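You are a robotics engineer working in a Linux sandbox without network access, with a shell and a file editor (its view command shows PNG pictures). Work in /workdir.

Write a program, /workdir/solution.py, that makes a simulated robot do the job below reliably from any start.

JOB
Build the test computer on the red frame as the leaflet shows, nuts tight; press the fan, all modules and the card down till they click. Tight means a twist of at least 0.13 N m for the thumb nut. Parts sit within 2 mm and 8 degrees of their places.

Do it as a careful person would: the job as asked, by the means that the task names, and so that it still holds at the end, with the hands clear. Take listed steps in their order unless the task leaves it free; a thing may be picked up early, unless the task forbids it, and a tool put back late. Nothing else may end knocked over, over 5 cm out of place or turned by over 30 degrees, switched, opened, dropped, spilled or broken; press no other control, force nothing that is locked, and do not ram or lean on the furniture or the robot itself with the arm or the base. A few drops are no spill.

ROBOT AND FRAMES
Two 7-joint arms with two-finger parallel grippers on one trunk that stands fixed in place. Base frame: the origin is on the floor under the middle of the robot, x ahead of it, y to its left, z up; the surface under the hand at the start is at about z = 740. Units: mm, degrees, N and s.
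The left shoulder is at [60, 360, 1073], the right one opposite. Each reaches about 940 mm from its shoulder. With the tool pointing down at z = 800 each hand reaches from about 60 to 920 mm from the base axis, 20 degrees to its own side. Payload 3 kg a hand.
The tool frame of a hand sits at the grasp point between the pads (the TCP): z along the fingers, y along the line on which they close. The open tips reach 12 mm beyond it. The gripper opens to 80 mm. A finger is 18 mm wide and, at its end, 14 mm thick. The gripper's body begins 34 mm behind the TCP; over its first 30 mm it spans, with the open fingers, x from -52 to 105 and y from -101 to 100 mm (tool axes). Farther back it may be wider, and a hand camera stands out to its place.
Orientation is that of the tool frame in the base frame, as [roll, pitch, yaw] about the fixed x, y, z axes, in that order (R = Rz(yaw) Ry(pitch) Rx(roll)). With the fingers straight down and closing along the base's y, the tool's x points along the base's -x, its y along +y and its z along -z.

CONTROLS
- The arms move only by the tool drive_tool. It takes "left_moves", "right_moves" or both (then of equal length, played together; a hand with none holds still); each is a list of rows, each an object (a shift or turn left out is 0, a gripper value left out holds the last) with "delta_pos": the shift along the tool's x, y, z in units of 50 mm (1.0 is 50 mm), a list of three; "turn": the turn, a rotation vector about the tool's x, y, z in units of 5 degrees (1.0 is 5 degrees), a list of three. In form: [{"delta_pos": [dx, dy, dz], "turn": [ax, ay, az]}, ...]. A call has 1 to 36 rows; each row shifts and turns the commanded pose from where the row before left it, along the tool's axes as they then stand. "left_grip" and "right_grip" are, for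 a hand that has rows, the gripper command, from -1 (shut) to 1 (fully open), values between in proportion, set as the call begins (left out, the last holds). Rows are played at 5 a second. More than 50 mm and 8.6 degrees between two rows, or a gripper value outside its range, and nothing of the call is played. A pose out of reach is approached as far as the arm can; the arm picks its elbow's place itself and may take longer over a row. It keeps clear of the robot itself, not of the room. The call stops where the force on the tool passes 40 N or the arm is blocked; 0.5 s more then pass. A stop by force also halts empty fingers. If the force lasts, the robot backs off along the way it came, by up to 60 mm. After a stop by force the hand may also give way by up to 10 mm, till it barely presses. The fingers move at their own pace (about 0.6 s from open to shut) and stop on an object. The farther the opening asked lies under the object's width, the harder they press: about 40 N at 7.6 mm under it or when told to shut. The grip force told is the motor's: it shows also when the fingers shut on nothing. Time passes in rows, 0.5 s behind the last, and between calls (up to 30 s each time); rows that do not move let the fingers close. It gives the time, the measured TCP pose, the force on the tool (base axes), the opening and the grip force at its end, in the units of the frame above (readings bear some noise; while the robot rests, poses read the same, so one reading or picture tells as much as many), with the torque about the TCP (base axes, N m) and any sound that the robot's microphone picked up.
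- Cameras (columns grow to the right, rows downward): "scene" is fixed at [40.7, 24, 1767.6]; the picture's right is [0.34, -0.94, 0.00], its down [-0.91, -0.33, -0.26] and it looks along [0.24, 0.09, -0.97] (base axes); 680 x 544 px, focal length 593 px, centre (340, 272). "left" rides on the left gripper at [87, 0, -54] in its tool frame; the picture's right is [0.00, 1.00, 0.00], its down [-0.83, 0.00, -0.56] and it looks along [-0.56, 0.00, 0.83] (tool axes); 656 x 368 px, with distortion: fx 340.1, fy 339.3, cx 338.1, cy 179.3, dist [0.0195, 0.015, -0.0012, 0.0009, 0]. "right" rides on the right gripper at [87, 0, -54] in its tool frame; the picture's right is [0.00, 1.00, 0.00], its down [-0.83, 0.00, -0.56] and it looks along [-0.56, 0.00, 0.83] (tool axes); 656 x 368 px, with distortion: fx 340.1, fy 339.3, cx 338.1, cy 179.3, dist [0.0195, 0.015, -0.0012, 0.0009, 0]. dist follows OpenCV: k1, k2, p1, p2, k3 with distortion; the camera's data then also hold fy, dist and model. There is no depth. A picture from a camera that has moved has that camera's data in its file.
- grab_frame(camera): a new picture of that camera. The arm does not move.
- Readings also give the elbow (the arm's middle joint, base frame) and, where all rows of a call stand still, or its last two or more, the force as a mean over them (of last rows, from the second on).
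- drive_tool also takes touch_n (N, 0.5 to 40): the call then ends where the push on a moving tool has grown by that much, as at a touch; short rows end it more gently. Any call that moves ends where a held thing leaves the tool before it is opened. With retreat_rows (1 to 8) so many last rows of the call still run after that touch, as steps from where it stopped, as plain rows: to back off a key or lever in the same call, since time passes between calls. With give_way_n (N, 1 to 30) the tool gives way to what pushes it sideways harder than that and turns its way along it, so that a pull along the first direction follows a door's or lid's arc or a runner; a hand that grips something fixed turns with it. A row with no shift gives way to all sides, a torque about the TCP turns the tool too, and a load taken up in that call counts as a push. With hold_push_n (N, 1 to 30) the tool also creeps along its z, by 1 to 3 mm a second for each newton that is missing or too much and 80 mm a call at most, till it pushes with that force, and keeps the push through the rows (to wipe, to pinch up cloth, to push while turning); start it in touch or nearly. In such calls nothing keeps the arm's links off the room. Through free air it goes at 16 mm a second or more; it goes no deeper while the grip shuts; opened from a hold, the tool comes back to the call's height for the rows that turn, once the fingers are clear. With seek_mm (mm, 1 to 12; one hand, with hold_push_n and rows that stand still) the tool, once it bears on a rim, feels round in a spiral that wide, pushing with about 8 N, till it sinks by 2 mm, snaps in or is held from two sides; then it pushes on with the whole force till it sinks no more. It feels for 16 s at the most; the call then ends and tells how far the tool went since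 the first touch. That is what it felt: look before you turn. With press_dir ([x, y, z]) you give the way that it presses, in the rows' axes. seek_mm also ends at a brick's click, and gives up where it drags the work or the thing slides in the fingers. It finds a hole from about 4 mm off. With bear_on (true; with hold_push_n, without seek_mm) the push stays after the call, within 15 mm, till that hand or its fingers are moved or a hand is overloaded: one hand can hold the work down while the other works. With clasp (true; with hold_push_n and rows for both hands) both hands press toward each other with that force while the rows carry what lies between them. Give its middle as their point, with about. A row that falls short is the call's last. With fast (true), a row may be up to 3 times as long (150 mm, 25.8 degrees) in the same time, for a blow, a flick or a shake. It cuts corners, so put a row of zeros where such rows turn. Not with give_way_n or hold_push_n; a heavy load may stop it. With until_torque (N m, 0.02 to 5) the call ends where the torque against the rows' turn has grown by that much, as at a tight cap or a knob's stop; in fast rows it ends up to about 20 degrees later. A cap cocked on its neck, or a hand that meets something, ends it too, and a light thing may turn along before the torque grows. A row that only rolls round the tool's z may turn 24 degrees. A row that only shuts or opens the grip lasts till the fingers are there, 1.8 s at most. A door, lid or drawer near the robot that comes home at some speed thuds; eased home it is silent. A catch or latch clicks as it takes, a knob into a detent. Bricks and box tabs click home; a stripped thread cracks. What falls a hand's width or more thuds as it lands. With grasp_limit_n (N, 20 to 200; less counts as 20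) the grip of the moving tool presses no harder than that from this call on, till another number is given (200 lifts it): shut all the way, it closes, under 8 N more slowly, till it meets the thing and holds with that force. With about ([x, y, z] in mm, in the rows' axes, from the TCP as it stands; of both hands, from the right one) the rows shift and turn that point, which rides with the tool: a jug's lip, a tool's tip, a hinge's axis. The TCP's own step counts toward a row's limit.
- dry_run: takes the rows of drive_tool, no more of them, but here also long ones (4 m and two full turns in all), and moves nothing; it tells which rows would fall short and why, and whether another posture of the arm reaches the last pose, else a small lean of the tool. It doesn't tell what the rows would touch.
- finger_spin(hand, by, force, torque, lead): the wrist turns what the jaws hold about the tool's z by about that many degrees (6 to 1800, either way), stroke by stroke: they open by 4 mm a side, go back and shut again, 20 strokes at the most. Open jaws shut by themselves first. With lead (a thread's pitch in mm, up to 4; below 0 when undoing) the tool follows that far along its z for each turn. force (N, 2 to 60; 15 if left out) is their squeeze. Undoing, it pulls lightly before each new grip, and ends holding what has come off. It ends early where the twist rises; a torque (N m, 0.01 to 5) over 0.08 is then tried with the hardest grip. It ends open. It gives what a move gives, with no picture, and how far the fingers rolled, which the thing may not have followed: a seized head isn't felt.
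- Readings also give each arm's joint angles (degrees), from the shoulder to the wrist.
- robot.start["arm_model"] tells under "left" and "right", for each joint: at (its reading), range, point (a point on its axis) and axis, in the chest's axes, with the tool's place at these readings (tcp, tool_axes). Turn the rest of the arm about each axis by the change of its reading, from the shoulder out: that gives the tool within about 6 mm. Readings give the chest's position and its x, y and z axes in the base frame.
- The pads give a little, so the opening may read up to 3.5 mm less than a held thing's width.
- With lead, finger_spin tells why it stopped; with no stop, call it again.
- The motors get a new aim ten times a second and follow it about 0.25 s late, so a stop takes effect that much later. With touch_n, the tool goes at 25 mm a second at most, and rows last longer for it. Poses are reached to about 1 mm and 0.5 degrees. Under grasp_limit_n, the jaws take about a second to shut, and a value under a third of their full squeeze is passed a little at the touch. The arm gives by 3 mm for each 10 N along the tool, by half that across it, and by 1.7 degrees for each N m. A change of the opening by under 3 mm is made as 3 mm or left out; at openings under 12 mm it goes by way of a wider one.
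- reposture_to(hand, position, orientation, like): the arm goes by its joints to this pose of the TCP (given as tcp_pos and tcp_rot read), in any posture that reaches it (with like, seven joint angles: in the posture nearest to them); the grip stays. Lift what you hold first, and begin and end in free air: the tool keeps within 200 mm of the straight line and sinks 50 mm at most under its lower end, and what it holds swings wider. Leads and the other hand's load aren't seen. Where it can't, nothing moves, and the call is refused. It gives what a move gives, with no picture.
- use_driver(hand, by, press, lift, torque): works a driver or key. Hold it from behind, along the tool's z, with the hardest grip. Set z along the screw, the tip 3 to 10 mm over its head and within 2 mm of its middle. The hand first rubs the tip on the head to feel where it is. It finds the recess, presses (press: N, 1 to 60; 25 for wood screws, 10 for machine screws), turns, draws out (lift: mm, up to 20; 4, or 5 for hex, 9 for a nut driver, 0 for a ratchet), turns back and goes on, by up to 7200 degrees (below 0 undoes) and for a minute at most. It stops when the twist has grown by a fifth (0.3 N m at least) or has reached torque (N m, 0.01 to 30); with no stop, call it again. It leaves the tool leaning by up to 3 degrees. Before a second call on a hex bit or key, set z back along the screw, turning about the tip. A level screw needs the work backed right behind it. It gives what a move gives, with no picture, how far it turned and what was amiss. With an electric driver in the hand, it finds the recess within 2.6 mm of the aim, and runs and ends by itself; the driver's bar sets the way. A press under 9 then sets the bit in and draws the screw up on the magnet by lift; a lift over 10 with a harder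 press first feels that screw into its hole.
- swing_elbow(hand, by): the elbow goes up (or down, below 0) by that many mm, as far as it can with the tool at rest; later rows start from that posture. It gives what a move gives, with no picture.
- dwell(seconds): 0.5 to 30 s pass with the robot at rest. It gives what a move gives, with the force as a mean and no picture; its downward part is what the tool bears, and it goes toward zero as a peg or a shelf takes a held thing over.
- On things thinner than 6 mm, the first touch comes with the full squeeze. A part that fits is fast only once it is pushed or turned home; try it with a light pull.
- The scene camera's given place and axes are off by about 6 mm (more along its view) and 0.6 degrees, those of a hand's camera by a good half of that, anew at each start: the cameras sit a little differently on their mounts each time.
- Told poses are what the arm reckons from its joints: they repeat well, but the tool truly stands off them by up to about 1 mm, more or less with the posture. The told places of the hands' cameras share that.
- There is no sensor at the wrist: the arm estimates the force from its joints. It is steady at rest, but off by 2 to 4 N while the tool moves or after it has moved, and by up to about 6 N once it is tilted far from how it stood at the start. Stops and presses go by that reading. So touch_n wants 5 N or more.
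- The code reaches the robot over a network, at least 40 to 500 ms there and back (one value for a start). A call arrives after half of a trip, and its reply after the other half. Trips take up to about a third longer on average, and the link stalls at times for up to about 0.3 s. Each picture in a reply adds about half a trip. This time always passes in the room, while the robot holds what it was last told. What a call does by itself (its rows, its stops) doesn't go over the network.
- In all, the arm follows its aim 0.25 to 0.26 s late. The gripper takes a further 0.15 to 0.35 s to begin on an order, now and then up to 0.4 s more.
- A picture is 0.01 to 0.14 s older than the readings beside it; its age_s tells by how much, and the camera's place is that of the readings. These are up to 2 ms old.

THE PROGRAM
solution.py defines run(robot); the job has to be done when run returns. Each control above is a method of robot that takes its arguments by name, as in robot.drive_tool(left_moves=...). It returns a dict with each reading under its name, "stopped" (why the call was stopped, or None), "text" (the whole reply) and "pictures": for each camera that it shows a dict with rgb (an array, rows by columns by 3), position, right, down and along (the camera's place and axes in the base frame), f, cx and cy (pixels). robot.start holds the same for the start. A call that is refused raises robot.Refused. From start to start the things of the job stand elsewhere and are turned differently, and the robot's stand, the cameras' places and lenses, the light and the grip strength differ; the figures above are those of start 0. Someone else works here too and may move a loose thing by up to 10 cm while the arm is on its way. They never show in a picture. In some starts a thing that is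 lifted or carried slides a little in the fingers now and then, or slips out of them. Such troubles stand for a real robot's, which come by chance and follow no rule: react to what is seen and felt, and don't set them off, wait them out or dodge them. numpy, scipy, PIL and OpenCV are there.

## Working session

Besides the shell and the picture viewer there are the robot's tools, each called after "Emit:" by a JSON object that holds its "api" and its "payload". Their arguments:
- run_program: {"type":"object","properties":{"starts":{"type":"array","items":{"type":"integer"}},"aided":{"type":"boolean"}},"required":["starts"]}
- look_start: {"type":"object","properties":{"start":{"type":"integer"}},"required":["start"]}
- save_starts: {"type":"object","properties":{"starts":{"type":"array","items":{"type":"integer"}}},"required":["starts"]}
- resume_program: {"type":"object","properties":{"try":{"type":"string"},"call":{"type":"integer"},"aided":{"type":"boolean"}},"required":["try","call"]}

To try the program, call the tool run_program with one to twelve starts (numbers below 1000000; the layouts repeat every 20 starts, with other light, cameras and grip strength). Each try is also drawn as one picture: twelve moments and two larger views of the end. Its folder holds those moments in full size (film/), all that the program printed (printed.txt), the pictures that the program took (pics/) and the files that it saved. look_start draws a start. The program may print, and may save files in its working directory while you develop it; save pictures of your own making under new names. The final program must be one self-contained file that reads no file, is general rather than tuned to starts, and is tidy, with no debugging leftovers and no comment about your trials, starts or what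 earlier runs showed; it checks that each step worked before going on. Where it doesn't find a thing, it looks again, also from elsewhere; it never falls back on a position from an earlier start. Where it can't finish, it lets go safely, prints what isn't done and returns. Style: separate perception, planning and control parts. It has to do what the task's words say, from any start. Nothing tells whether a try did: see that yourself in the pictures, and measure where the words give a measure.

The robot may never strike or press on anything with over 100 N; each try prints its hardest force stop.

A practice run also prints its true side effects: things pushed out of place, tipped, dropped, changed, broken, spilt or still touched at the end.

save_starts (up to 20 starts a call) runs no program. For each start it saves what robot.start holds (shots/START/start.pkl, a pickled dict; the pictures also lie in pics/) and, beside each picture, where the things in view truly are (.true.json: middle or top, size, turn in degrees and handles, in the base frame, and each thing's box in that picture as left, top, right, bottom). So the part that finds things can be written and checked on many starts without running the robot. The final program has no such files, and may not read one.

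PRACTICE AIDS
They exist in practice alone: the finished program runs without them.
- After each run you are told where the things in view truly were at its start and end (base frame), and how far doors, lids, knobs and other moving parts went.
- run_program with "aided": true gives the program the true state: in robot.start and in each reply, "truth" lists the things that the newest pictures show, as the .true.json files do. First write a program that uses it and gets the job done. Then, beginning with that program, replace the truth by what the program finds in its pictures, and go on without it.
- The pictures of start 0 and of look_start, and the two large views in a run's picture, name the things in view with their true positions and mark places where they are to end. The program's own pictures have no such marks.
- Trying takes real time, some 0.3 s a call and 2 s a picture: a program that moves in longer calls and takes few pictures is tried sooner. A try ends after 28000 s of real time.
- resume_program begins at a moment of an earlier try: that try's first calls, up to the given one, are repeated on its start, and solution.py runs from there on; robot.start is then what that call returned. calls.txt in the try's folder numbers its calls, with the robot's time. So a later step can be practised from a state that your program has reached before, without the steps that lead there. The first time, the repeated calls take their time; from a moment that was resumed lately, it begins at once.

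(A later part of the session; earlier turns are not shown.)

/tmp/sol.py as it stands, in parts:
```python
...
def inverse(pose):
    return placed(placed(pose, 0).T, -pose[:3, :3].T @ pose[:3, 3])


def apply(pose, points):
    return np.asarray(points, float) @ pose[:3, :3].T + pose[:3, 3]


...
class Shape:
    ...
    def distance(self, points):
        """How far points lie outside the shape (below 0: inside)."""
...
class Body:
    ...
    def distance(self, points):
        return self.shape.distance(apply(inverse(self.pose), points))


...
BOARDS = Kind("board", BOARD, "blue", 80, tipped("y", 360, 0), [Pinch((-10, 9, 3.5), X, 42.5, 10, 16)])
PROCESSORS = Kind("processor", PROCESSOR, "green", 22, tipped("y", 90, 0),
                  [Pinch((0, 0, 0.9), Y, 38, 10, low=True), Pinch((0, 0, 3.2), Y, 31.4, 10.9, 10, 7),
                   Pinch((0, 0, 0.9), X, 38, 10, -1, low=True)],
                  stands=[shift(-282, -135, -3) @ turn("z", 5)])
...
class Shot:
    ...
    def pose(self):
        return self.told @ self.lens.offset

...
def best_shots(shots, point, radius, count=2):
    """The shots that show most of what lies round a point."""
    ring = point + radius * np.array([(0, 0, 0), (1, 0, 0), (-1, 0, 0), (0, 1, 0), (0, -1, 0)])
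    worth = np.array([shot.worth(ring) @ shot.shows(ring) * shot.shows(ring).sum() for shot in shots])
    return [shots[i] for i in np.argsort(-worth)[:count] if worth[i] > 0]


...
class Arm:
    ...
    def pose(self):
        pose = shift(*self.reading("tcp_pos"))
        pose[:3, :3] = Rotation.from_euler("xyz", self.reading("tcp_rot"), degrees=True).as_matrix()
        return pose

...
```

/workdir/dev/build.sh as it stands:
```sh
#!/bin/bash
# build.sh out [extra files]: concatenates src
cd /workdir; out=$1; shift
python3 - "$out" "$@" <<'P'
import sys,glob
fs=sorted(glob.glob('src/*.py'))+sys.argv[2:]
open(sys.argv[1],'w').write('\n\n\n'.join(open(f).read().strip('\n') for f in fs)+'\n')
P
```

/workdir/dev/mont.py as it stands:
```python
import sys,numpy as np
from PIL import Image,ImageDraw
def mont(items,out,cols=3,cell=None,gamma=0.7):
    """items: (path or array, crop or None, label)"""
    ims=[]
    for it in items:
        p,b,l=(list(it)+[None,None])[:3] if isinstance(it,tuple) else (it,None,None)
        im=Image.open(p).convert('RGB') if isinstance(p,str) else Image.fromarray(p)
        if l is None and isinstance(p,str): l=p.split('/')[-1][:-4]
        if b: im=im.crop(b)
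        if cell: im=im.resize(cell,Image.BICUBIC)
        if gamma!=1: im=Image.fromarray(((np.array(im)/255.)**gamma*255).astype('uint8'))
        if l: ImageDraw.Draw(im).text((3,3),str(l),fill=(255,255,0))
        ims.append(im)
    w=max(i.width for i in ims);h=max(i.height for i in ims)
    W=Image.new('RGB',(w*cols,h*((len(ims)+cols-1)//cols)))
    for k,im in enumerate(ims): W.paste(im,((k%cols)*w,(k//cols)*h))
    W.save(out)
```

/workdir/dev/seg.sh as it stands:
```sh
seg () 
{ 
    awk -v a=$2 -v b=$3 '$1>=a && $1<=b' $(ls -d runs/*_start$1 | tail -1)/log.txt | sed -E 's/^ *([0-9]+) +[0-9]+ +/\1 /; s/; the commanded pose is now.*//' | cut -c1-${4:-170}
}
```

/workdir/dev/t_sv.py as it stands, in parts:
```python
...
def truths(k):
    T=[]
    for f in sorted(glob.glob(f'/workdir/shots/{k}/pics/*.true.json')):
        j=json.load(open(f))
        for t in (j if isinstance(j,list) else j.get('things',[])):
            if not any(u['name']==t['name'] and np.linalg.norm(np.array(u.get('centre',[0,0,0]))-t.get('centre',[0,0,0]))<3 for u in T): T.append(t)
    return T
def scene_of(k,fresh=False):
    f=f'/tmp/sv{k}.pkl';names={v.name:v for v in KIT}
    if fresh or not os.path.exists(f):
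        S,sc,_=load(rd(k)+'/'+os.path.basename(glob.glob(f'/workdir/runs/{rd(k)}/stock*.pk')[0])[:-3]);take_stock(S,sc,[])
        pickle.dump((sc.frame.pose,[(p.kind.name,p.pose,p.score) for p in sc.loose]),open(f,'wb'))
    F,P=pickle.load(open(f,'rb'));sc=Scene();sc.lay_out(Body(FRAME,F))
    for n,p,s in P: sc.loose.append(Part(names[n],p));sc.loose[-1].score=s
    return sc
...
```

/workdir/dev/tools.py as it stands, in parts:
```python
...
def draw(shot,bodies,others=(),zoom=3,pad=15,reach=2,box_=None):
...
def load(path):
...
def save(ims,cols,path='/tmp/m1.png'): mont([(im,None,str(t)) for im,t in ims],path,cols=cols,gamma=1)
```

```bash
cd /workdir; cat src/35_finding.py
```

```text
# ----------------------------------------------------------------------------
# Perception, second part: finding the frame and the parts
# ----------------------------------------------------------------------------

SEEN = 0.3  # the agreement from which a thing counts as seen
SURE = 0.5  # and that from which no better match is sought


def find_frame(shot):
    """The frame, if the shot shows it as a red oblong."""
    guesses = []
    red = (likeness(tint(shot.raw), "red") > 0.5).astype(np.uint8)
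    for outline in cv2.findContours(red, cv2.RETR_EXTERNAL, cv2.CHAIN_APPROX_NONE)[0]:
        rays = shot.rays(outline[:, 0])
        points = shot.eye + rays * (FRAME_TOP - shot.eye[2]) / rays[:, 2:]
        middle, sides, angle = cv2.minAreaRect(points[:, :2].astype(np.float32))
        if 210 < max(sides) < 360 and 160 < min(sides) < 280:
            for yaw, off in itertools.product(angle + 90 * (sides[1] > sides[0]) + np.array([0, 180]),
                                              {0, round((max(sides) - 250) / 2), round((250 - max(sides)) / 2)}):
                frame = Body(FRAME, shift(*middle, FRAME_TOP) @ turn("z", yaw) @ shift(off - 28))
                guesses.append((fit(frame, [shot], np.array([8, 8, 3, 0, 0, 3]), reaches=(14, 4, 2)), frame))
    score, frame = max(guesses, key=lambda guess: guess[0], default=(0, None))
    return frame if score > 0.45 else None


def balance_colours(lens, shots, mat):
    """Sets a camera's colour balance so that the mat is grey."""
    points = apply(mat.pose, [(x, y, -10) for x in range(-300, 360, 6) for y in range(-180, -100, 6)])
    colours = [shot.colours(shot.project(points)[None, shot.shows(points)])[0]
               for shot in shots if shot.shows(points).any()]
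    lens.balance = lens.balance * 0.45 / np.median(np.concatenate(colours), 0)


class Scene:
    """Where everything is believed to be."""

    def __init__(self):
        self.frame = self.mat = self.holders = self.leaflet = None
        self.loose, self.built = [], []
        self.missed = []  # parts that were not there at a closer look
        self.stray = None  # the part that went missing last, as it was last known

    def lay_out(self, frame):
        self.frame = frame
        self.mat, self.holders = Body(MAT, frame.pose), Body(HOLDERS, frame.pose)
        self.leaflet = Body(LEAFLET, frame.pose @ LEAFLET_POSE)

    @property
    def bodies(self):
        return [self.frame, self.holders, *self.built, *self.loose]

    def obstacles(self, *left_out):
        return [body for body in (self.mat, self.leaflet, *self.bodies) if body not in (None, *left_out)]

    def move_computer(self, motion, moved):
        """Lets the frame and all that is built on it follow the one body that was seen to have moved."""
        for body in (self.frame, *self.built):
            if body is not moved:
                body.pose = motion @ body.pose

    def heights(self, points, bodies):
        """How high the bodies reach over and under the points, and their material there."""
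        eye = np.r_[points[:, :2].mean(0), 1e6]
        rays = np.c_[points[:, :2], np.full(len(points), FRAME_TOP)] - eye
        depth, what = first_hit(bodies, eye, rays)
        return eye[2] + depth * rays[:, 2], what[:, 3]

    def drop(self, part):
        """How far a part would sink till it rests on the table, the mat or the computer."""
        cloud = part.middle + (part.cloud - part.middle) * (0.5, 0.5, 1)
        return float((cloud[:, 2] - self.heights(cloud, [self.mat, self.frame, *self.built])[0]).min())

    def nearness(self, points):
        """From 1 where the stray part was last known to be to nearly 0 far from there."""
        return 1 / (1 + (np.linalg.norm((points - self.stray.middle)[..., :2], axis=-1) / 90) ** 3)

    def missing(self, kind, held=()):
        return KIT[kind] - sum(part.kind is kind for part in (*self.loose, *self.built, *held))

    def in_the_way(self, part):
        """Whether a loose part lies on the computer."""
        return int(part.cloud[:, 2].min() > FRAME_TOP - 2 and self.frame.distance(part.cloud).min() < 45
                   and self.stand_of(part) is None)

    def stand_of(self, part):
        """The pose among the holders in which a part stands, if it does."""
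        return next((stand for stand in part.kind.stands
                     if np.linalg.norm(difference(part.pose, self.holders.pose @ stand)) < 9), None)

    def free_stand(self, kind):
        stands = [Part(kind, self.holders.pose @ stand) for stand in kind.stands]
        return min(stands, key=lambda stand: sum(overlap(stand, part) for part in self.loose)).pose

    @property
    def landmark(self):
        """What shows best where the computer is."""
        return next((part for part in self.built if part.kind is BOARDS), self.frame)

    def base(self, step):
        return next((part for part in self.built if part.kind is step.base), self.frame)

    def seat(self, step):
        return self.base(step).pose @ step.seat


class TopView:
    """Shots laid together as if seen from straight above, a millimetre to the cell."""

    def __init__(self, shots, scene):
        x, y = np.meshgrid(np.arange(-520, 460.0), np.arange(-244, 220.0))
        self.points = apply(scene.mat.pose, np.stack([x, y, np.full_like(x, -2)], -1))
        coarse = self.points[2::4, 2::4].reshape(-1, 3)
        worth = np.array([shot.worth(coarse) for shot in shots])
        best = np.where(worth.max(0) > 0, worth.argmax(0), -1).reshape(-1, x.shape[1] // 4).repeat(4, 0).repeat(4, 1)
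        self.colours = np.full(self.points.shape, 0.45, np.float32)
        for number, shot in enumerate(shots):
            self.colours[best == number] = shot.colours(shot.project(self.points))[best == number]
        self.scene, self.tints = scene, tint(self.colours)

    def cue(self, name):
        """From 0 to 1 for each cell, with what the known things account for left out."""
        darkest = self.colours.min(-1)
        if name == "bright":
            cue, materials = np.clip((darkest - 0.3) / 0.6, 0, 1), ("white", "metal", "steel")
        elif name == "dark":
            cue, materials = np.clip((0.4 - self.tints[..., 2]) / 0.2, 0, 1), ("black", "dark", "grey")
        elif name == "hub":
            return self.cue("bright") * np.minimum(2 * cv2.blur(self.cue("dark"), (41, 41)), 1) ** 2
        elif name == "ribbed":
            cue, materials = np.clip(np.abs(darkest - cv2.blur(darkest, (5, 5))) / 0.1, 0, 1), MATERIAL_NAMES
        else:
            cue, materials = likeness(self.tints, name).astype(np.float32) ** 2, (name,)
        expected = self.scene.heights(self.points[2::4, 2::4].reshape(-1, 3), self.scene.obstacles(self.scene.mat))[1]
        known = np.isin(expected, [MATERIAL_NAMES.index(material) for material in (*materials, "hole")])
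        known = cv2.dilate(known.reshape(-1, cue.shape[1] // 4).astype(np.uint8), np.ones((3, 3), np.uint8))
        return np.where(known.repeat(4, 0).repeat(4, 1), np.minimum(cue, np.median(cue)), cue)

    def spots(self, kind, count):
        """The places that stand out from all sides as this kind of part would, each with its strength."""
        cue, step = self.cue(kind.cue), max(kind.spot // 8, 1)
        cue, spot = cv2.blur(cue, (step, step))[::step, ::step], kind.spot // step
        if step > 1:
            cue = np.minimum(2 * cv2.blur(cue, (3, 3)), 1)
        disc = cv2.getStructuringElement(cv2.MORPH_ELLIPSE, (2 * spot + 1,) * 2).astype(np.float32)
        inner = cv2.filter2D(cue, -1, disc / disc.sum())
        beside = np.sort([np.roll(inner, np.round(2.2 * spot * np.array([np.cos(phase), np.sin(phase)])).astype(int), (0, 1))
                          for phase in np.radians(np.arange(0, 360, 36))], 0)
        response = inner - beside[-4:].mean(0)
        peaks = (response >= cv2.dilate(response, disc.astype(np.uint8))) & (response > 0.04)
        order = np.argsort(-response[peaks])[:count]
        return zip(self.points[::step, ::step][peaks][order], response[peaks][order] / response.max())


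def best_shots(shots, point, radius, count=2):
    """The shots that show most of what lies round a point."""
    ring = point + radius * np.array([(0, 0, 0), (1, 0, 0), (-1, 0, 0), (0, 1, 0), (0, -1, 0)])
    worth = np.array([shot.worth(ring) @ shot.shows(ring) * shot.shows(ring).sum() for shot in shots])
    return [shots[i] for i in np.argsort(-worth)[:count] if worth[i] > 0]


def guesses_at(kind, point, eye, scene):
    """A part at rest in each of its stances and yaws, with its middle on the ray from the eye to a point."""
    guesses, slant = [], (point - eye) / (point - eye)[2]
    for orientation in kind.orientations():
        part = Part(kind, placed(orientation, point - apply(orientation, kind.shape.bounds.mean(0))))
        part.pose = shift(*-scene.drop(part) * slant) @ part.pose
        guesses.append(part)
    return guesses


def best_guess(guesses, shots, others, reach, tries=3):
    """Fits the likeliest guesses, each known to within reach mm, and returns the best with its agreement."""
    shot = shots[0]
    pixels = int(np.clip(reach * shot.focal[0] / np.linalg.norm(guesses[0].middle - shot.eye), 9, 40))
    scores = [Trace(shot, guess, [*others, *shot.riders]).sweep(pixels) for guess in guesses]
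    fitted = []
    for i in np.argsort(scores)[::-1][:tries]:
        part = Part(guesses[i].kind, guesses[i].pose)
        small = part.shape.radius < 20
        freedom = np.array([reach, reach, 2, 3, 3, 10] if small else [reach, reach, 5, 8, 8, 8])
        fit(part, shots[:1], freedom * (1, 1, 0.1, 0.1, 0.1, 1), others, (pixels, 6))
        fitted.append((fit(part, shots, freedom, others, (6, 4, 3, 2)), part))
    return max(fitted, key=lambda entry: entry[0])


def level(part, scene):
    """Puts a round part that nearly rests flat exactly so, with its y axis level, and tells whether it rests flat."""
    if not part.kind.round:
        return False
    axis = part.upturned[:3, 2]
    tilt = angle_between(axis, UP)
    stance = min((0, 45, 90, 180), key=lambda angle: abs(angle - tilt))
    yaw = turn("z", bearing(axis if 12 < tilt < 168 else part.pose[:3, 1]) - 90 * (not 12 < tilt < 168))
    flat = Part(part.kind, placed(yaw @ turn("y", stance), part.pose[:3, 3]))
    if abs(tilt - stance) < 12 and abs(scene.drop(flat)) < 3.5:
        part.pose = raised(flat.pose, -scene.drop(flat))
        return True
    part.pose = placed(turn("z", bearing(axis)) @ turn("y", tilt), part.pose[:3, 3])
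    return False


def settled(part, scene):
    """The pose into which a part falls that is let go nearly upright, upside down or on its side."""
    axis = part.upturned[:3, 2]
    if scene.stand_of(part) is not None:
        return part.pose
    if abs(axis[2]) > 0.7:
        pose = aligning(axis, UP * axis[2]) @ part.upturned
    else:
        pose = turn("z", bearing(axis)) @ turn("y", 90) if part.kind.round else part.pose
    pose = placed(pose, part.pose[:3, 3])
    return raised(pose, -scene.drop(Part(part.kind, pose)))


def overlap(a, b):
    """Whether two bodies take up much the same room."""
    return min(a.distance(b.middle[None])[0], b.distance(a.middle[None])[0]) < 1


def evidence(part, shots, others):
    """How well the shots show a part, each by itself, as they may disagree by a millimetre or two."""
    return np.mean([fit(Part(part.kind, part.pose), [shot], np.array([2, 2, 0.5, 2, 2, 3]), others, (6, 3, 2))
                    for shot in shots])


def accounted_for(part, known):
    """Whether what looks like a part is one that is known already, or something on top of its like."""
    return any(overlap(part, other) or other.kind is part.kind and
               np.linalg.norm((part.middle - other.middle)[:2]) < min(part.shape.radius, 11) + 2 for other in known)


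def find_parts(kind, count, shots, view, scene):
    """Up to count parts of a kind that the shots show and that the scene does not hold yet."""
    found, known = [], [*scene.loose, *scene.built]
    strayed = scene.stray is not None and scene.stray.kind is kind
    for stand in kind.stands:
        part = Part(kind, scene.holders.pose @ stand)
        near = best_shots(shots, part.middle, kind.spot, 3)
        if near and not accounted_for(part, known):
            fit(part, near, np.array([2, 2, 1, 2, 2, 2]), scene.bodies, (5, 3, 2))
            part.score = min((1.15 if strayed else 1.7) * evidence(part, near, scene.bodies), 1)
            found.append(part)
    if strayed or sum(part.score > SEEN + 0.25 for part in found) < count:
        for point, strength in view.spots(kind, 2 * count + 3):
            near = best_shots(shots, point, 0.6 * kind.shape.radius)
            if near:
                part = best_guess(guesses_at(kind, point, near[0].eye, scene), near, scene.bodies, 6 + kind.spot / 4)[1]
                part.score = evidence(part, near, scene.bodies) * (0.7 + 0.3 * strength)
                found.append(part)
    if strayed and not kind.round:
        found += Dragnet(shots, scene).find()
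    found = [part for part in found if part.score > (0.6 * SEEN if strayed and kind.thin else SEEN)]
    for part in found:
        part.score *= 0.7 ** sum(other.kind is kind and other.distance(part.cloud).mean() < 1.5 for other in scene.missed)
        part.score *= 0.8 + 0.2 * scene.nearness(part.middle) if strayed else 1
    parts = []
    for part in sorted(found, key=lambda part: -part.score):
        if not accounted_for(part, known + parts):
            level(part, scene)
            if strayed and not kind.round:
                part.shots = best_shots(shots, part.middle, 0.6 * kind.shape.radius)
                part.pose = named_as_before(part, scene.stray.pose, part.shots)
            parts.append(part)
    return parts[:count]
```

```bash
cd /workdir; . dev/seg.sh; seg 200 335 372; echo; seg 200 425 470;  ls runs/036_start200/pics | awk -F_ '$1>=355 && $1<=372' | head -20; cat dev/tools.py
```

```text
335 ! finger_spin ['fingers rolled: 1080.0', 'strokes: 7']
336 ! finger_spin ['fingers rolled: 474.0', 'strokes: 5', 'stopped: the twist at the wrist rose to the torque asked for']
339 base board 0.72 [-0.5 -0.6 -0.4  0.4] total [-0.2 -0.  -0.6  0.5]
339 sits True 0.64 [-0.5 -0.1 -0.1] t0.7 
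339 === step 9 processor real 1764
339 take processor [290.5 460.2 758.2] t1 left cost 7.0 lean 16 open 51  
344 reloc processor 0.72 [ 0.2 -0.1 -0.2 -0.  -0.  -0.3] t1 
346 reloc processor 0.60 [-0.   0.1 -0.2 -0.1 -0.  -0.1] t1 
350 closed gap 36.2 [ 0.4  0.1 -2.7] F [-0.2  1.   1. ]
351 EXAMINE firm True
351 examined False True False
353 held 0.48 [-0.4  0.   0.1  0.  -0.  -0. ] [-0.7  0.  11.3] 
355 touch_down 1 left -9.9 (-128.7 272.3|-1.5 0.8 4.66)  -> left -18.6 (-128.0 272.5|-1.5 0.8 4.56) F[-2.1 -0.1  3.4] gap 36.2
365 TROUBLE Trouble the red frame was not found
365 take processor [291.5 460.5 757.3] t1 left cost 9.0 lean 16 open 51  
368 reloc processor 0.51 [-0.  -0.3 -0.1  0.  -0.  -0.6] t1 
370 reloc processor 0.36 [-0.  -0.8 -0.2  0.1  0.   0.6] t1 

429 base board 0.67 [-2.9  0.5 -0.3  0.5] total [-3.3  0.1 -0.3  0.7]
429 sits True 0.58 [ 0.1 -0.5  0.3] t3.4 
429 === step 10 clock cell real 2230
429 take cell [ 417.1 -175.   758. ] t0 left cost 5.1 lean 29 open 16  
433 reloc cell 0.63 [-0.7  0.1  0.1  0.3 -0.6 -0.5] t0 
435 reloc cell 0.55 [-0.   0.  -0.3  0.   0.2  0.1] t0 
439 closed gap 9.4 [-13.5   0.4  21.6] F [-1.9  0.3  0.9]
439 TROUBLE Lost the clock cell was missed by the fingers
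446 stock - [] + cell(643,-267 t3 s46) n 18
449 ! drive_tool ['stopped in row 3 (right hand): the force on the tool passed its limit at 40 N (the readings are from after the stop); the commande']
449 TROUBLE in recovery the right hand was stopped on its way
457 stock - ['cell'] + cell(417,-174 t0 s38) n 18
465 stock - ['cell'] + cell(417,-174 t0 s38) n 18
465 take cell [ 417.3 -174.4  757.9] t0 right cost 5.9 lean 22 open 16  
469 reloc cell 0.75 [-1.6 -0.7 -0.1  0.2  0.2 -0.6] t0 
360_right.json
360_right.png
362_right.json
362_right.png
import sys,os,subprocess,glob,pickle,json,time
sys.path.insert(0,'/workdir/dev')
subprocess.run(['/workdir/dev/build.sh','/tmp/sol.py']);sys.path.insert(0,'/tmp')
from sol import *
import sol
from geo import load_pic
from mont import mont
np.set_printoptions(precision=2,suppress=True,linewidth=170)
def draw(shot,bodies,others=(),zoom=3,pad=15,reach=2,box_=None):
    T=[Trace(shot,b,list(others)+list(bodies)+shot.riders) for b in bodies]
    px=np.concatenate([shot.project(apply(t.body.pose,t.local)) for t in T]) if T else np.zeros((0,2))
    if box_ is None:
        if len(px): lo=np.maximum(px.min(0)-pad,0).astype(int);hi=np.minimum(px.max(0)+pad,shot.size).astype(int)
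        else: lo,hi=np.zeros(2,int),shot.size
    else: lo,hi=np.array(box_[:2]),np.array(box_[2:])
    if isinstance(zoom,tuple): zoom=min(zoom[0]/(hi-lo)[0],zoom[1]/(hi-lo)[1])
    im=(np.clip(shot.raw*shot.lens.balance,0,1)**0.75*255).astype('uint8')[lo[1]:hi[1],lo[0]:hi[0]]
    im=cv2.resize(im,None,fx=zoom,fy=zoom,interpolation=cv2.INTER_CUBIC)
    for t in T:
        if not len(t.local): continue
        t.search(reach);e=t.errors()[0];p=(shot.project(apply(t.body.pose,t.local))-lo+0.5)*zoom-0.5
        for q,ee,w,wo in zip(p,e,t.weight,t.worth):
            good=abs(ee)<1 and w>0.3*wo
            cv2.circle(im,(int(round(q[0])),int(round(q[1]))),1,(0,255,0) if good else (255,0,255),-1 if wo>0.5 else 1)
    return im
def ba_shots(pk,keys=None):
    C=pickle.load(open(pk,'rb'));out={};L=Lens()
    for k,c in C.items():
        out[k]=Shot(dict(rgb=c.rgb,position=c.p,down=c.R[1],along=c.R[2],f=c.K[0,0],fy=c.K[1,1],cx=c.K[0,2],cy=c.K[1,2],dist=c.dist),L)
        out[k].riders=[Body(Shape(box((-200,200),(23.5,60),(90,91),'hole',False)),out[k].pose)]
    return out
def refine(body,shots,others=(),rounds=3,reach=3,names=None,sig=1.0):
    """fits every face of every solid; prints the results"""
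    S=body.shape;n=len(S.low);lo0,hi0=S.low.copy(),S.high.copy()
    for it in range(rounds):
        T=[Trace(s,body,list(others)+s.riders) for s in shots];[t.search(reach if it<rounds-1 else 2) for t in T]
        A=[];E=[];W=[]
        for t in T:
            if not len(t.local): continue
            e,g,P=t.errors();g=g@body.pose[:3,:3];i=t.source[:,0].astype(int);f=t.source[:,1:4]
            J=np.zeros((len(e),n,2,3));r=np.arange(len(e));J[r,i,0]=g*(1-f);J[r,i,1]=g*f
            A.append(J.reshape(len(e),-1));E.append(e);W.append(t.weight)
        A,E,W=np.concatenate(A),np.concatenate(E),np.concatenate(W)
        cur=np.stack([S.low-lo0,S.high-hi0],1).ravel();x=np.zeros(n*6)
        for sc in (3,2,1,0.8):
            w=W/(1+((E-A@x)/sc)**2)**2/0.64;H=(A.T*w)@A+np.eye(n*6)/sig**2
            x=np.linalg.solve(H,(A.T*w)@E-cur/sig**2)
        x=x.reshape(n,2,3);S.low=S.low+x[:,0];S.high=S.high+x[:,1]
    sd=np.sqrt(np.diag(np.linalg.inv(H))).reshape(n,2,3)
    for i in range(n):
        if S.traced[i]:
            print(' ',i,MATERIAL_NAMES[S.material[i]],'  '.join('(%s)'%','.join('%.1f%s'%(v[i,a],'?' if sd[i,k,a]>0.25 else '') for k,v in enumerate((S.low,S.high))) for a in range(3)))
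    res=S.low,S.high;S.low,S.high=lo0,hi0
    return res
MOUNT=frame_from([-0.8262,0,-0.5635],[-0.5635,0,0.8262],[86.5,0,-53.7])
def shot_of(f,lens,gap=80):
    s=Shot(load_pic(f),lens);s.tool=s.told@inverse(MOUNT);s.riders=[Body(fingers(gap),s.tool)];s.name=f.split('/')[-1][:-4];return s
def balance(lens,shots,frame):
    pts=apply(frame.pose,[(u,v,-10) for u in np.arange(-150,200,10.) for v in (-125,-115,-105)])
    cs=[]
    for s in shots:
        px=s.project(pts);px=px[s.inside(px,5)&(px[:,1]<260)]
        if len(px): cs.append(s.colours(px[None])[0])
    lens.balance=lens.balance*0.45/np.median(np.concatenate(cs),0)
def mount_of(start,side):
    s=pickle.load(open(f'/workdir/shots/{start}/start.pkl','rb'))
    T=shift(*s[side+'_tcp_pos']);T[:3,:3]=Rotation.from_euler('xyz',s[side+'_tcp_rot'],degrees=True).as_matrix()
    return inverse(T)@Shot(s['pictures'][side],Lens()).told
def run_shots(run,side,start,gap=80,first=1):
    L=Lens();M=mount_of(start,side);S=[shot_of(f,L) for f in sorted(glob.glob(f'/workdir/runs/{run}/pics/*_{side}.png'))[first:]]
    for s in S: s.tool=s.told@inverse(M);s.riders=[Body(fingers(gap),s.tool)]
    return L,S
def last(n=1): return sorted(glob.glob('/workdir/runs/*'))[-n]
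def survey(k):
    """shots, frame, truth of the survey on layout k"""
    P,out,TR=pickle.load(open(glob.glob(f'/workdir/runs/01[45]_start{k}/survey.pkl')[0],'rb'));L={}
    for side,(o,b,_) in out.items(): L[side]=Lens();L[side].offset,L[side].balance=o,b
    S=[]
    for side,p,m in P:
        s=Shot(p,L[side]);s.tool=s.told@inverse(m);s.riders=[Body(fingers(80),s.tool)];s.side=side;S.append(s)
    T={}
    for t in TR: T[t['name'],tuple(np.round(np.array(t['centre'][:2])/3))]=t
    return S,Body(FRAME,out['left'][2]),list(T.values())
def bright(s): return (np.clip(s.raw*s.lens.balance,0,1)**0.8*255).astype('uint8')
LAYOUTS=[0,1,2,3,4,5,6,7,8,9,10,11,12,13,14,16]

import gzip
OBJ={k:v for k,v in vars(sol).items() if isinstance(v,(Kind,Shape))}
def load(path):
    if not path.startswith('/'): path=sorted(glob.glob('/workdir/runs/'+path+'*'))[0]
    u=pickle.Unpickler.__new__(type('U',(pickle.Unpickler,),{'persistent_load':lambda s,k:OBJ[k]}));u.__init__(gzip.open(path));memo={}
    def fix(o):
        if id(o) in memo: return memo[id(o)][0]
        if isinstance(o,dict) and '_cls' in o:
            n=object.__new__(getattr(sol,o['_cls']));memo[id(o)]=n,o;n.__dict__.update({k:fix(v) for k,v in o.items() if k!='_cls'})
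            if isinstance(n,Scene): n.__dict__.setdefault('stray',None);n.__dict__.setdefault('missed',[])
            if isinstance(n,Shot): n.raw=n.raw.astype(np.float32)/255
            return n
        return type(o)(map(fix,o)) if isinstance(o,(list,tuple)) else o
    return fix(u.load())
def save(ims,cols,path='/tmp/m1.png'): mont([(im,None,str(t)) for im,t in ims],path,cols=cols,gamma=1)
```

```bash
cd /workdir; . dev/seg.sh; seg 205 335 420 200 | head -70; cat runs/036_start205/printed.txt | tail -5
```

```text
335 touch_down 1 left 10.7 (-0.1 0.0|-0.0 -0.3 -0.08)  -> left 3.5 (-0.3 0.2|-0.0 -0.3 -0.08) F[0.6 0.4 1. ] gap 17.7
338 stroke True [446.3  48.3 795.5 163.2 -75.6  -0.3] F[ 0.6  0.  -1.1] gap 18.0 [0.22, 0.09, -0.1]
341 stroke True [ 445.9   48.   795.  -151.7   96.6   -0.2] F[ 1.  -0.2 -0.2] gap 18.0 [0.0, 0.14, -0.1]
343 stroke True [ 445.8   48.5  794.9 -148.4  101.8    0.5] F[-2.8  1.5 -1. ] gap 18.0 [0.18, -0.04, 0.03]
347 stroke True [ 445.2   48.9  794.4 -148.4  101.6   -0.2] F[-3.6  5.2 -0.4] gap 18.0 [-0.01, -0.06, -0.06]
351 stroke True [ 445.3   48.7  793.6 -148.5  101.1    0.2] F[-3.5  1.3 -0.6] gap 18.0 [0.17, -0.01, -0.1]
354 stroke True [ 445.6   48.3  793.1 -147.9  102.4   -0.2] F[-2.7  1.8 -0.1] gap 18.0 [0.12, 0.21, -0.14]
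358 stroke True [ 445.2   49.1  792.7 -147.4  102.8   -0.3] F[-1.9  4.8 -0.2] gap 18.0 [0.12, -0.1, -0.12]
360 ! finger_spin ['fingers rolled: 248.0', 'strokes: 4', 'stopped: the twist at the wrist rose to the torque asked for']
363 base board 0.78 [-0.6  4.8  0.  -1.8] total [-2.7  2.9  0.7 -1.8]
363 sits True 0.67 [ 0.1  0.  -0.4] t0.2 
363 === step 9 processor real 1800
363 take processor [391.5 409.5 757.8] t1 left cost 1.3 lean 1 open 51  
367 reloc processor 0.03 [-0.4 -2.4 -0.   0.  -0.   0.2] t1 
367 TROUBLE Lost the processor is not where it was seen
373 stock - [] + processor(509,260 t3 s50) n 18
380 stock - ['processor'] + processor(525,226 t3 s66) n 18
387 stock - [] +  n 18
387 TROUBLE Trouble no processor is in sight and within reach
393 stock - [] +  n 18
393 TROUBLE Trouble no processor is in sight and within reach
399 stock - [] +  n 18
399 TROUBLE Trouble no processor is in sight and within reach
405 stock - [] +  n 18
405 TROUBLE Trouble no processor is in sight and within reach
411 stock - [] +  n 18
411 TROUBLE Trouble no processor is in sight and within reach
417 stock - [] +  n 18
417 TROUBLE Trouble no processor is in sight and within reach
Stopped: no processor is in sight and within reach. Not put in: processor, clock cell, heat sink, fan, memory module, memory module, drive, card, power module.
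```

```bash
cd /workdir; . dev/seg.sh; seg 205 0 135 200 | grep -E "take|TROUBLE|!|stock|=== " | head -50; ls runs/036_start205/film | head -20; ls runs/036_start205 | grep -v -E "^(d0|base|held|reloc|seat|state|seek)" | head -30
```

```text
20 stock - [] + board(483,387 t1 s76) drive(565,-183 t0 s98) module(560,-79 t0 s100) module(560,-126 t1 s100) card(658,-140 t85 s72) module(372,-138 t0 s91) sink(324,80 t8 s63) fan(405,-214 t0 s77) pr
20 === step 0 spacer real 159
20 take spacer [399.6 121.7 753.7] t0 left cost 1.4 lean 0 open 25  
42 === step 1 spacer real 223
42 take spacer [353.4 190.9 753.7] t0 left cost 1.0 lean 0 open 25  
68 === step 2 spacer real 271
68 take spacer [338.5 242.6 753.7] t0 left cost 2.0 lean 0 open 25  
90 === step 3 spacer real 316
90 take spacer [338.9 -88.5 753.8] t0 left cost 0.7 lean 0 open 25  
112 === step 4 board real 363
118 take board [483.6 387.4 771.7] t1 left cost 0.4 lean 1 open 55  
00_0s.png
01_64s.png
02_86s.png
03_125s.png
04_174s.png
05_247s.png
06_308s.png
07_441s.png
08_712s.png
09_948s.png
10_1058s.png
11_1192s.png
calls.txt
film
film.png
log.txt
pics
printed.txt
solution.py
start.pkl
stock0020.pk
stock0301.pk
stock0373.pk
stock0380.pk
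stock0387.pk
stock0393.pk
stock0399.pk
stock0405.pk
stock0411.pk
stock0417.pk
stock0423.pk
stock0429.pk
stock0435.pk
stock0441.pk
stock0447.pk
stock0453.pk
stock0459.pk
```

```bash
cd /workdir; head -3 runs/036_start205/log.txt | cut -c1-900; . dev/seg.sh; seg 205 112 140 200;  seg 205 285 312 200; python3 - <<'E'
from PIL import Image
fs=['00_0s','03_125s','04_174s','05_247s']
ims=[Image.open(f'/workdir/runs/036_start205/film/{f}.png') for f in fs];print(ims[0].size)
w,h=ims[0].size;M=Image.new('RGB',(2*w,2*h))
for i,im in enumerate(ims): M.paste(im,(i%2*w,i//2*h))
M.thumbnail((1400,1100));M.save('/tmp/m1.png')
E
```

```text
  11   16  calib 0.77 0.83 [-3.8 -0.1 -1.1  0.6  0.2  0.2] [526.1 127.2 757.4] -90.09 5
  20   30  calib 0.75 0.87 [ 0.4 -1.7 -5.1  0.2 -0.1  0.2] [526.5 127.8 757.7] -90.04 4
  20   30  stock - [] + board(483,387 t1 s76) drive(565,-183 t0 s98) module(560,-79 t0 s100) module(560,-126 t1 s100) card(658,-140 t85 s72) module(372,-138 t0 s91) sink(324,80 t8 s63) fan(405,-214 t0 s77) processor(391,409 t1 s75) cell(516,-225 t0 s93) nut(351,-212 t0 s78) nut(398,-26 t0 s74) nut(323,-245 t89 s72) nut(486,-161 t0 s72) spacer(399,121 t0 s72) spacer(338,242 t0 s72) spacer(338,-88 t0 s66) spacer(353,190 t0 s63) n 18
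112 base frame 0.68 [-0.  -0.2  0.1  0.1] total [-0.2 -0.6 -0.1 -0.1]
112 sits True 0.82 [-0.1 -0.2  1.4] t0.1 
112 === step 4 board real 363
116 base frame 0.81 [ 0.9 -0.4  0.5  0. ] total [ 0.7 -1.   0.4 -0.1]
118 base frame 0.67 [ 0.  -0.  -0.1 -0. ] total [ 0.7 -1.1  0.4 -0.1]
118 take board [483.6 387.4 771.7] t1 left cost 0.4 lean 1 open 55  
122 reloc board 0.64 [ 0.5  0.4  0.3 -0.  -0.1  0. ] t0 
124 reloc board 0.47 [-0.1 -0.1 -0.1  0.   0.  -0. ] t1 
127 closed gap 41.5 [ 0.3 -0.3  0.6] F [-0.5 -0.2  1.2]
132 held 0.52 [-0.6  0.2 -0.3 -0.3 -0.2 -0.3] [-9.3 10.2 13.8] 
134 held 0.51 [ 0.  0.  0. -0.  0. -0.] [-9.3 10.2 13.8] 
136 touch_down 1 left 11.6 (-0.2 0.4|0.3 -0.2 -0.07)  -> left 8.0 (0.1 0.2|0.3 -0.2 -0.07) F[-0.3 -0.4 -2.1] gap 41.5
137 ! drive_tool ['the left tool went since the first touch: [-1.0, -0.3, -7.7]', 'stopped in row 3 (left hand): it sank and bears again, or is held from two sides
137 after seek True left 0.3 (-0.9 -0.3|-0.0 -0.1 0.23) F[ 0.3  0.2 -2.3] gap 41.5
285 base board 0.66 [-1.4 -1.3  0.2  0.8] total [-1.8 -1.9  0.7  0.1]
285 sits True 0.64 [ 0.1  0.6 -0.5] t0.2 
285 === step 8 thumb nut real 1412
285 take nut [ 323.2 -245.5  749.8] t89 right cost 30.2 lean 7 open 33 rest 
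290 reloc nut 0.67 [ 0.   0.6 -0.   0.  -0.   1.3] t89 
292 reloc nut 0.57 [ 0.1 -0.1  0.  -0.   0.  -0.5] t89 
294 closed gap 17.4 [ 0.4 -0.1 -0.2] F [-1.   0.2  0.5]
296 ! drive_tool ['heard: thud', 'stopped in row 4 (right hand): the held thing left the tool
296 TROUBLE Lost the thumb nut is no longer in the hand
301 stock - [] + nut(370,-217 t89 s67) n 18
301 take nut [ 370.8 -217.3  757.8] t89 left cost 14.6 lean 30 open 33 rest 
305 reloc nut 0.79 [-1.8 -0.6 -0.  -0.  -0.  -0.1] t89 
307 reloc nut 0.50 [-0.1 -0.  -0.  -0.  -0.  -0.1] t89 
311 closed gap 17.7 [ 0.2  0.  -0.4] F [-0.2  0.9 -0.5]
(640, 400)
```

View /tmp/m1.png

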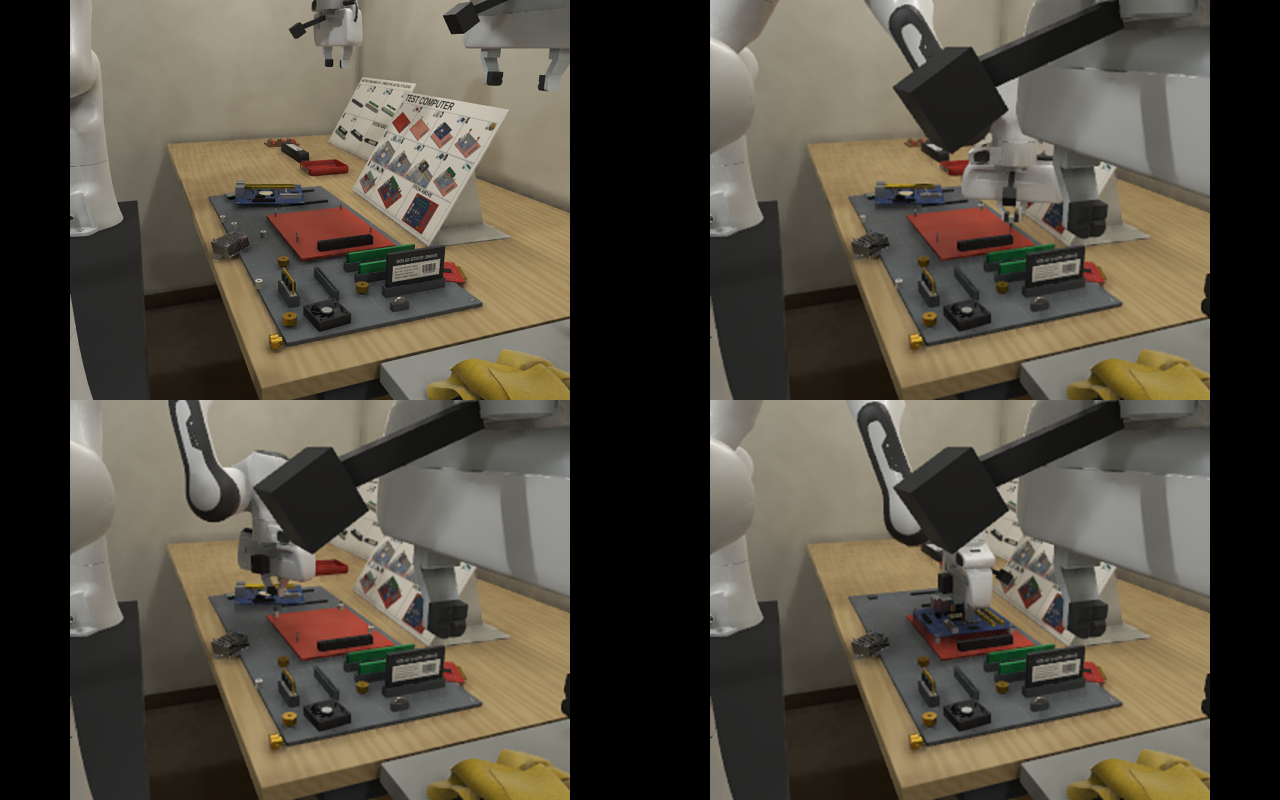

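```bash
cd /workdir; cat > dev/dbg.py <<'E'
from tools import *
S,sc,_=load('036_start205/stock0020');_,_,sc2,_,_=load('036_start205/state00')
p=[p for p in sc2.loose if p.kind is PROCESSORS][0];b=[p for p in sc2.loose if p.kind is BOARDS][0]
print(p.pose,b.pose,apply(inverse(b.pose),p.middle))
ims=[(draw(s,[p],[],zoom=(600,400),pad=60),i) for i,s in enumerate(best_shots(S,p.middle,20,2))]
from PIL import Image
for f in sorted(glob.glob('/workdir/runs/036_start205/pics/13[1-2]_left.png'))+sorted(glob.glob('/workdir/runs/036_start205/pics/379_*.png'))+sorted(glob.glob('/workdir/runs/036_start205/pics/380_*.png')): ims.append((np.array(Image.open(f).convert('RGB')),f[-13:]))
save(ims,2)
E
dev/py dev/dbg.py
```

```text
[[  0.08   1.     0.01 391.44]
 [ -1.     0.08   0.01 409.49]
 [  0.01  -0.01   1.   755.49]
 [  0.     0.     0.     1.  ]] [[  0.97   0.25   0.02 483.39]
 [ -0.25   0.97  -0.01 387.51]
 [ -0.02   0.     1.   758.5 ]
 [  0.     0.     0.     1.  ]] [-94.47  -1.51  -2.42]
```

View /tmp/m1.png

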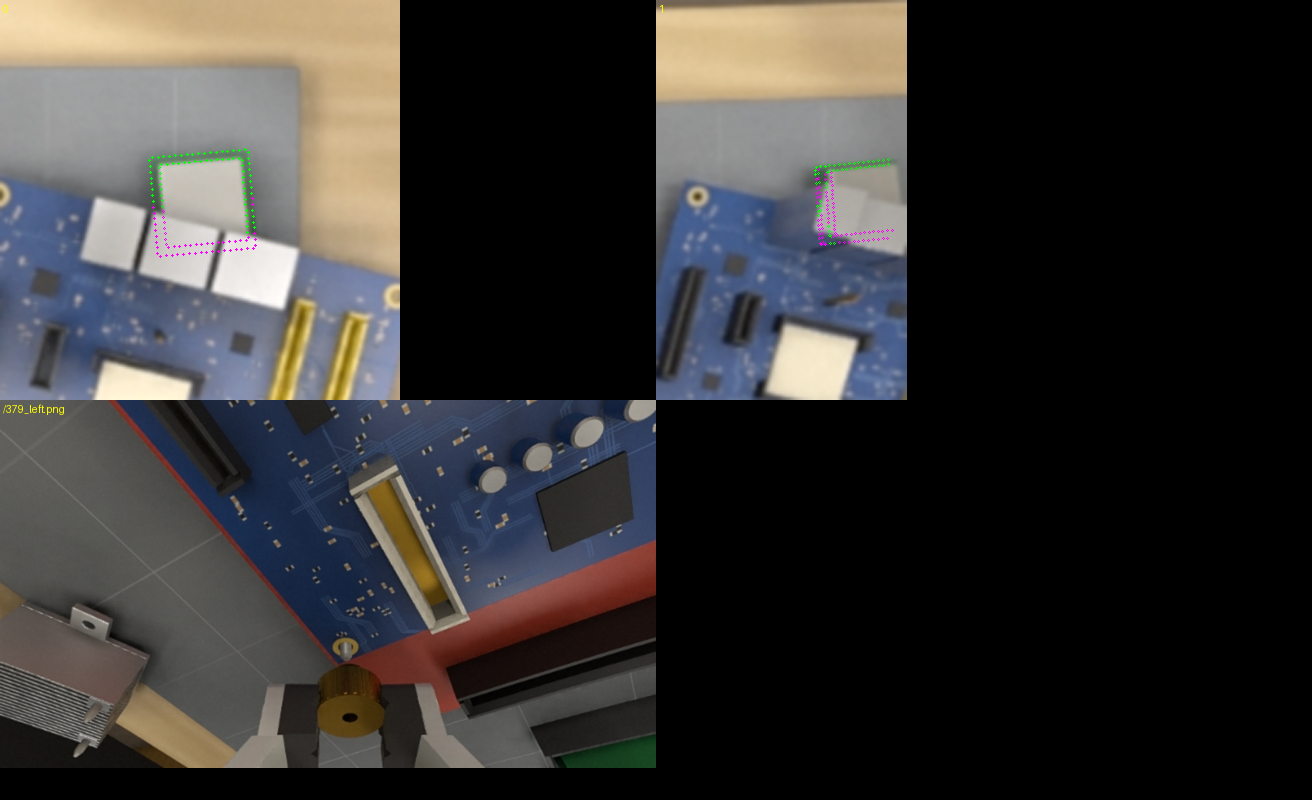

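```bash
cd /workdir; cat > dev/dbg.py <<'E'
from t_sv import *
for k in range(20):
    sc=scene_of(k);o=[]
    for a,b in itertools.combinations(sc.loose,2):
        d=min(a.distance(b.cloud).min(),b.distance(a.cloud).min())
        if d<4: o.append('%s-%s %.1f'%(a.kind.name[-5:],b.kind.name[-5:],d))
    b=[p for p in sc.loose if p.kind is BOARDS][0];p=[p for p in sc.loose if p.kind is PROCESSORS][0]
    print(k,o,'proc in board',apply(inverse(b.pose),p.middle).round(),'board z %.1f t%.1f'%(b.pose[2,3],b.tilt))
print([t for t in truths(5) if t['name'] in('processor','blue main board')])
E
dev/py dev/dbg.py; grep -l "" runs/*_start{5,25,105}/log.txt 2>/dev/null
```

```text
0 [] proc in board [-32. 149.  -1.] board z 759.4 t5.2
1 [] proc in board [ 25. 218. -26.] board z 754.7 t7.8
2 [] proc in board [-247.  -24.    1.] board z 752.8 t7.7
3 [] proc in board [-122.   27.    3.] board z 753.1 t6.2
4 [] proc in board [-23. 252. -27.] board z 752.4 t7.4
5 ['board-essor -1.2'] proc in board [-94.  -2.  -2.] board z 757.9 t1.0
6 [] proc in board [ -58. -158.    1.] board z 757.7 t0.1
7 [] proc in board [  11. -134.    2.] board z 755.3 t9.1
8 [] proc in board [174. -23.   2.] board z 756.6 t0.1
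9 [] proc in board [-21. 216.  -1.] board z 752.5 t7.0
10 [] proc in board [ 12. 157.   0.] board z 756.9 t4.9
11 [] proc in board [153. -19.   1.] board z 756.3 t4.3
12 [] proc in board [-196.   20.    1.] board z 756.8 t4.6
13 ['board-essor 0.2'] proc in board [-90. 104.   1.] board z 749.9 t5.0
14 [] proc in board [-172.   78.   -3.] board z 761.4 t0.2
15 [] proc in board [208. -12. -21.] board z 756.0 t7.5
16 [] proc in board [-194.   -5.    0.] board z 756.8 t0.3
17 [] proc in board [ -58. -158.    1.] board z 756.9 t0.2
18 [] proc in board [ 12. 165.   0.] board z 758.7 t5.5
19 [] proc in board [ -58. -158.    0.] board z 757.1 t0.1
[{'name': 'blue main board', 'centre': [483.0, 388.0, 772.0], 'size': [170.0, 170.0, 30.0], 'yaw': -14.0, 'tilt': 1, 'foot_top_z': [755.0, 788.0], 'box': [431, -19, 687, 137]}, {'name': 'processor', 'centre': [391.0, 410.0, 758.0], 'size': [38.0, 38.0, 5.0], 'yaw': -85.0, 'tilt': 4, 'foot_top_z': [754.0, 762.0]}]
runs/015_start5/log.txt
runs/029_start105/log.txt
```

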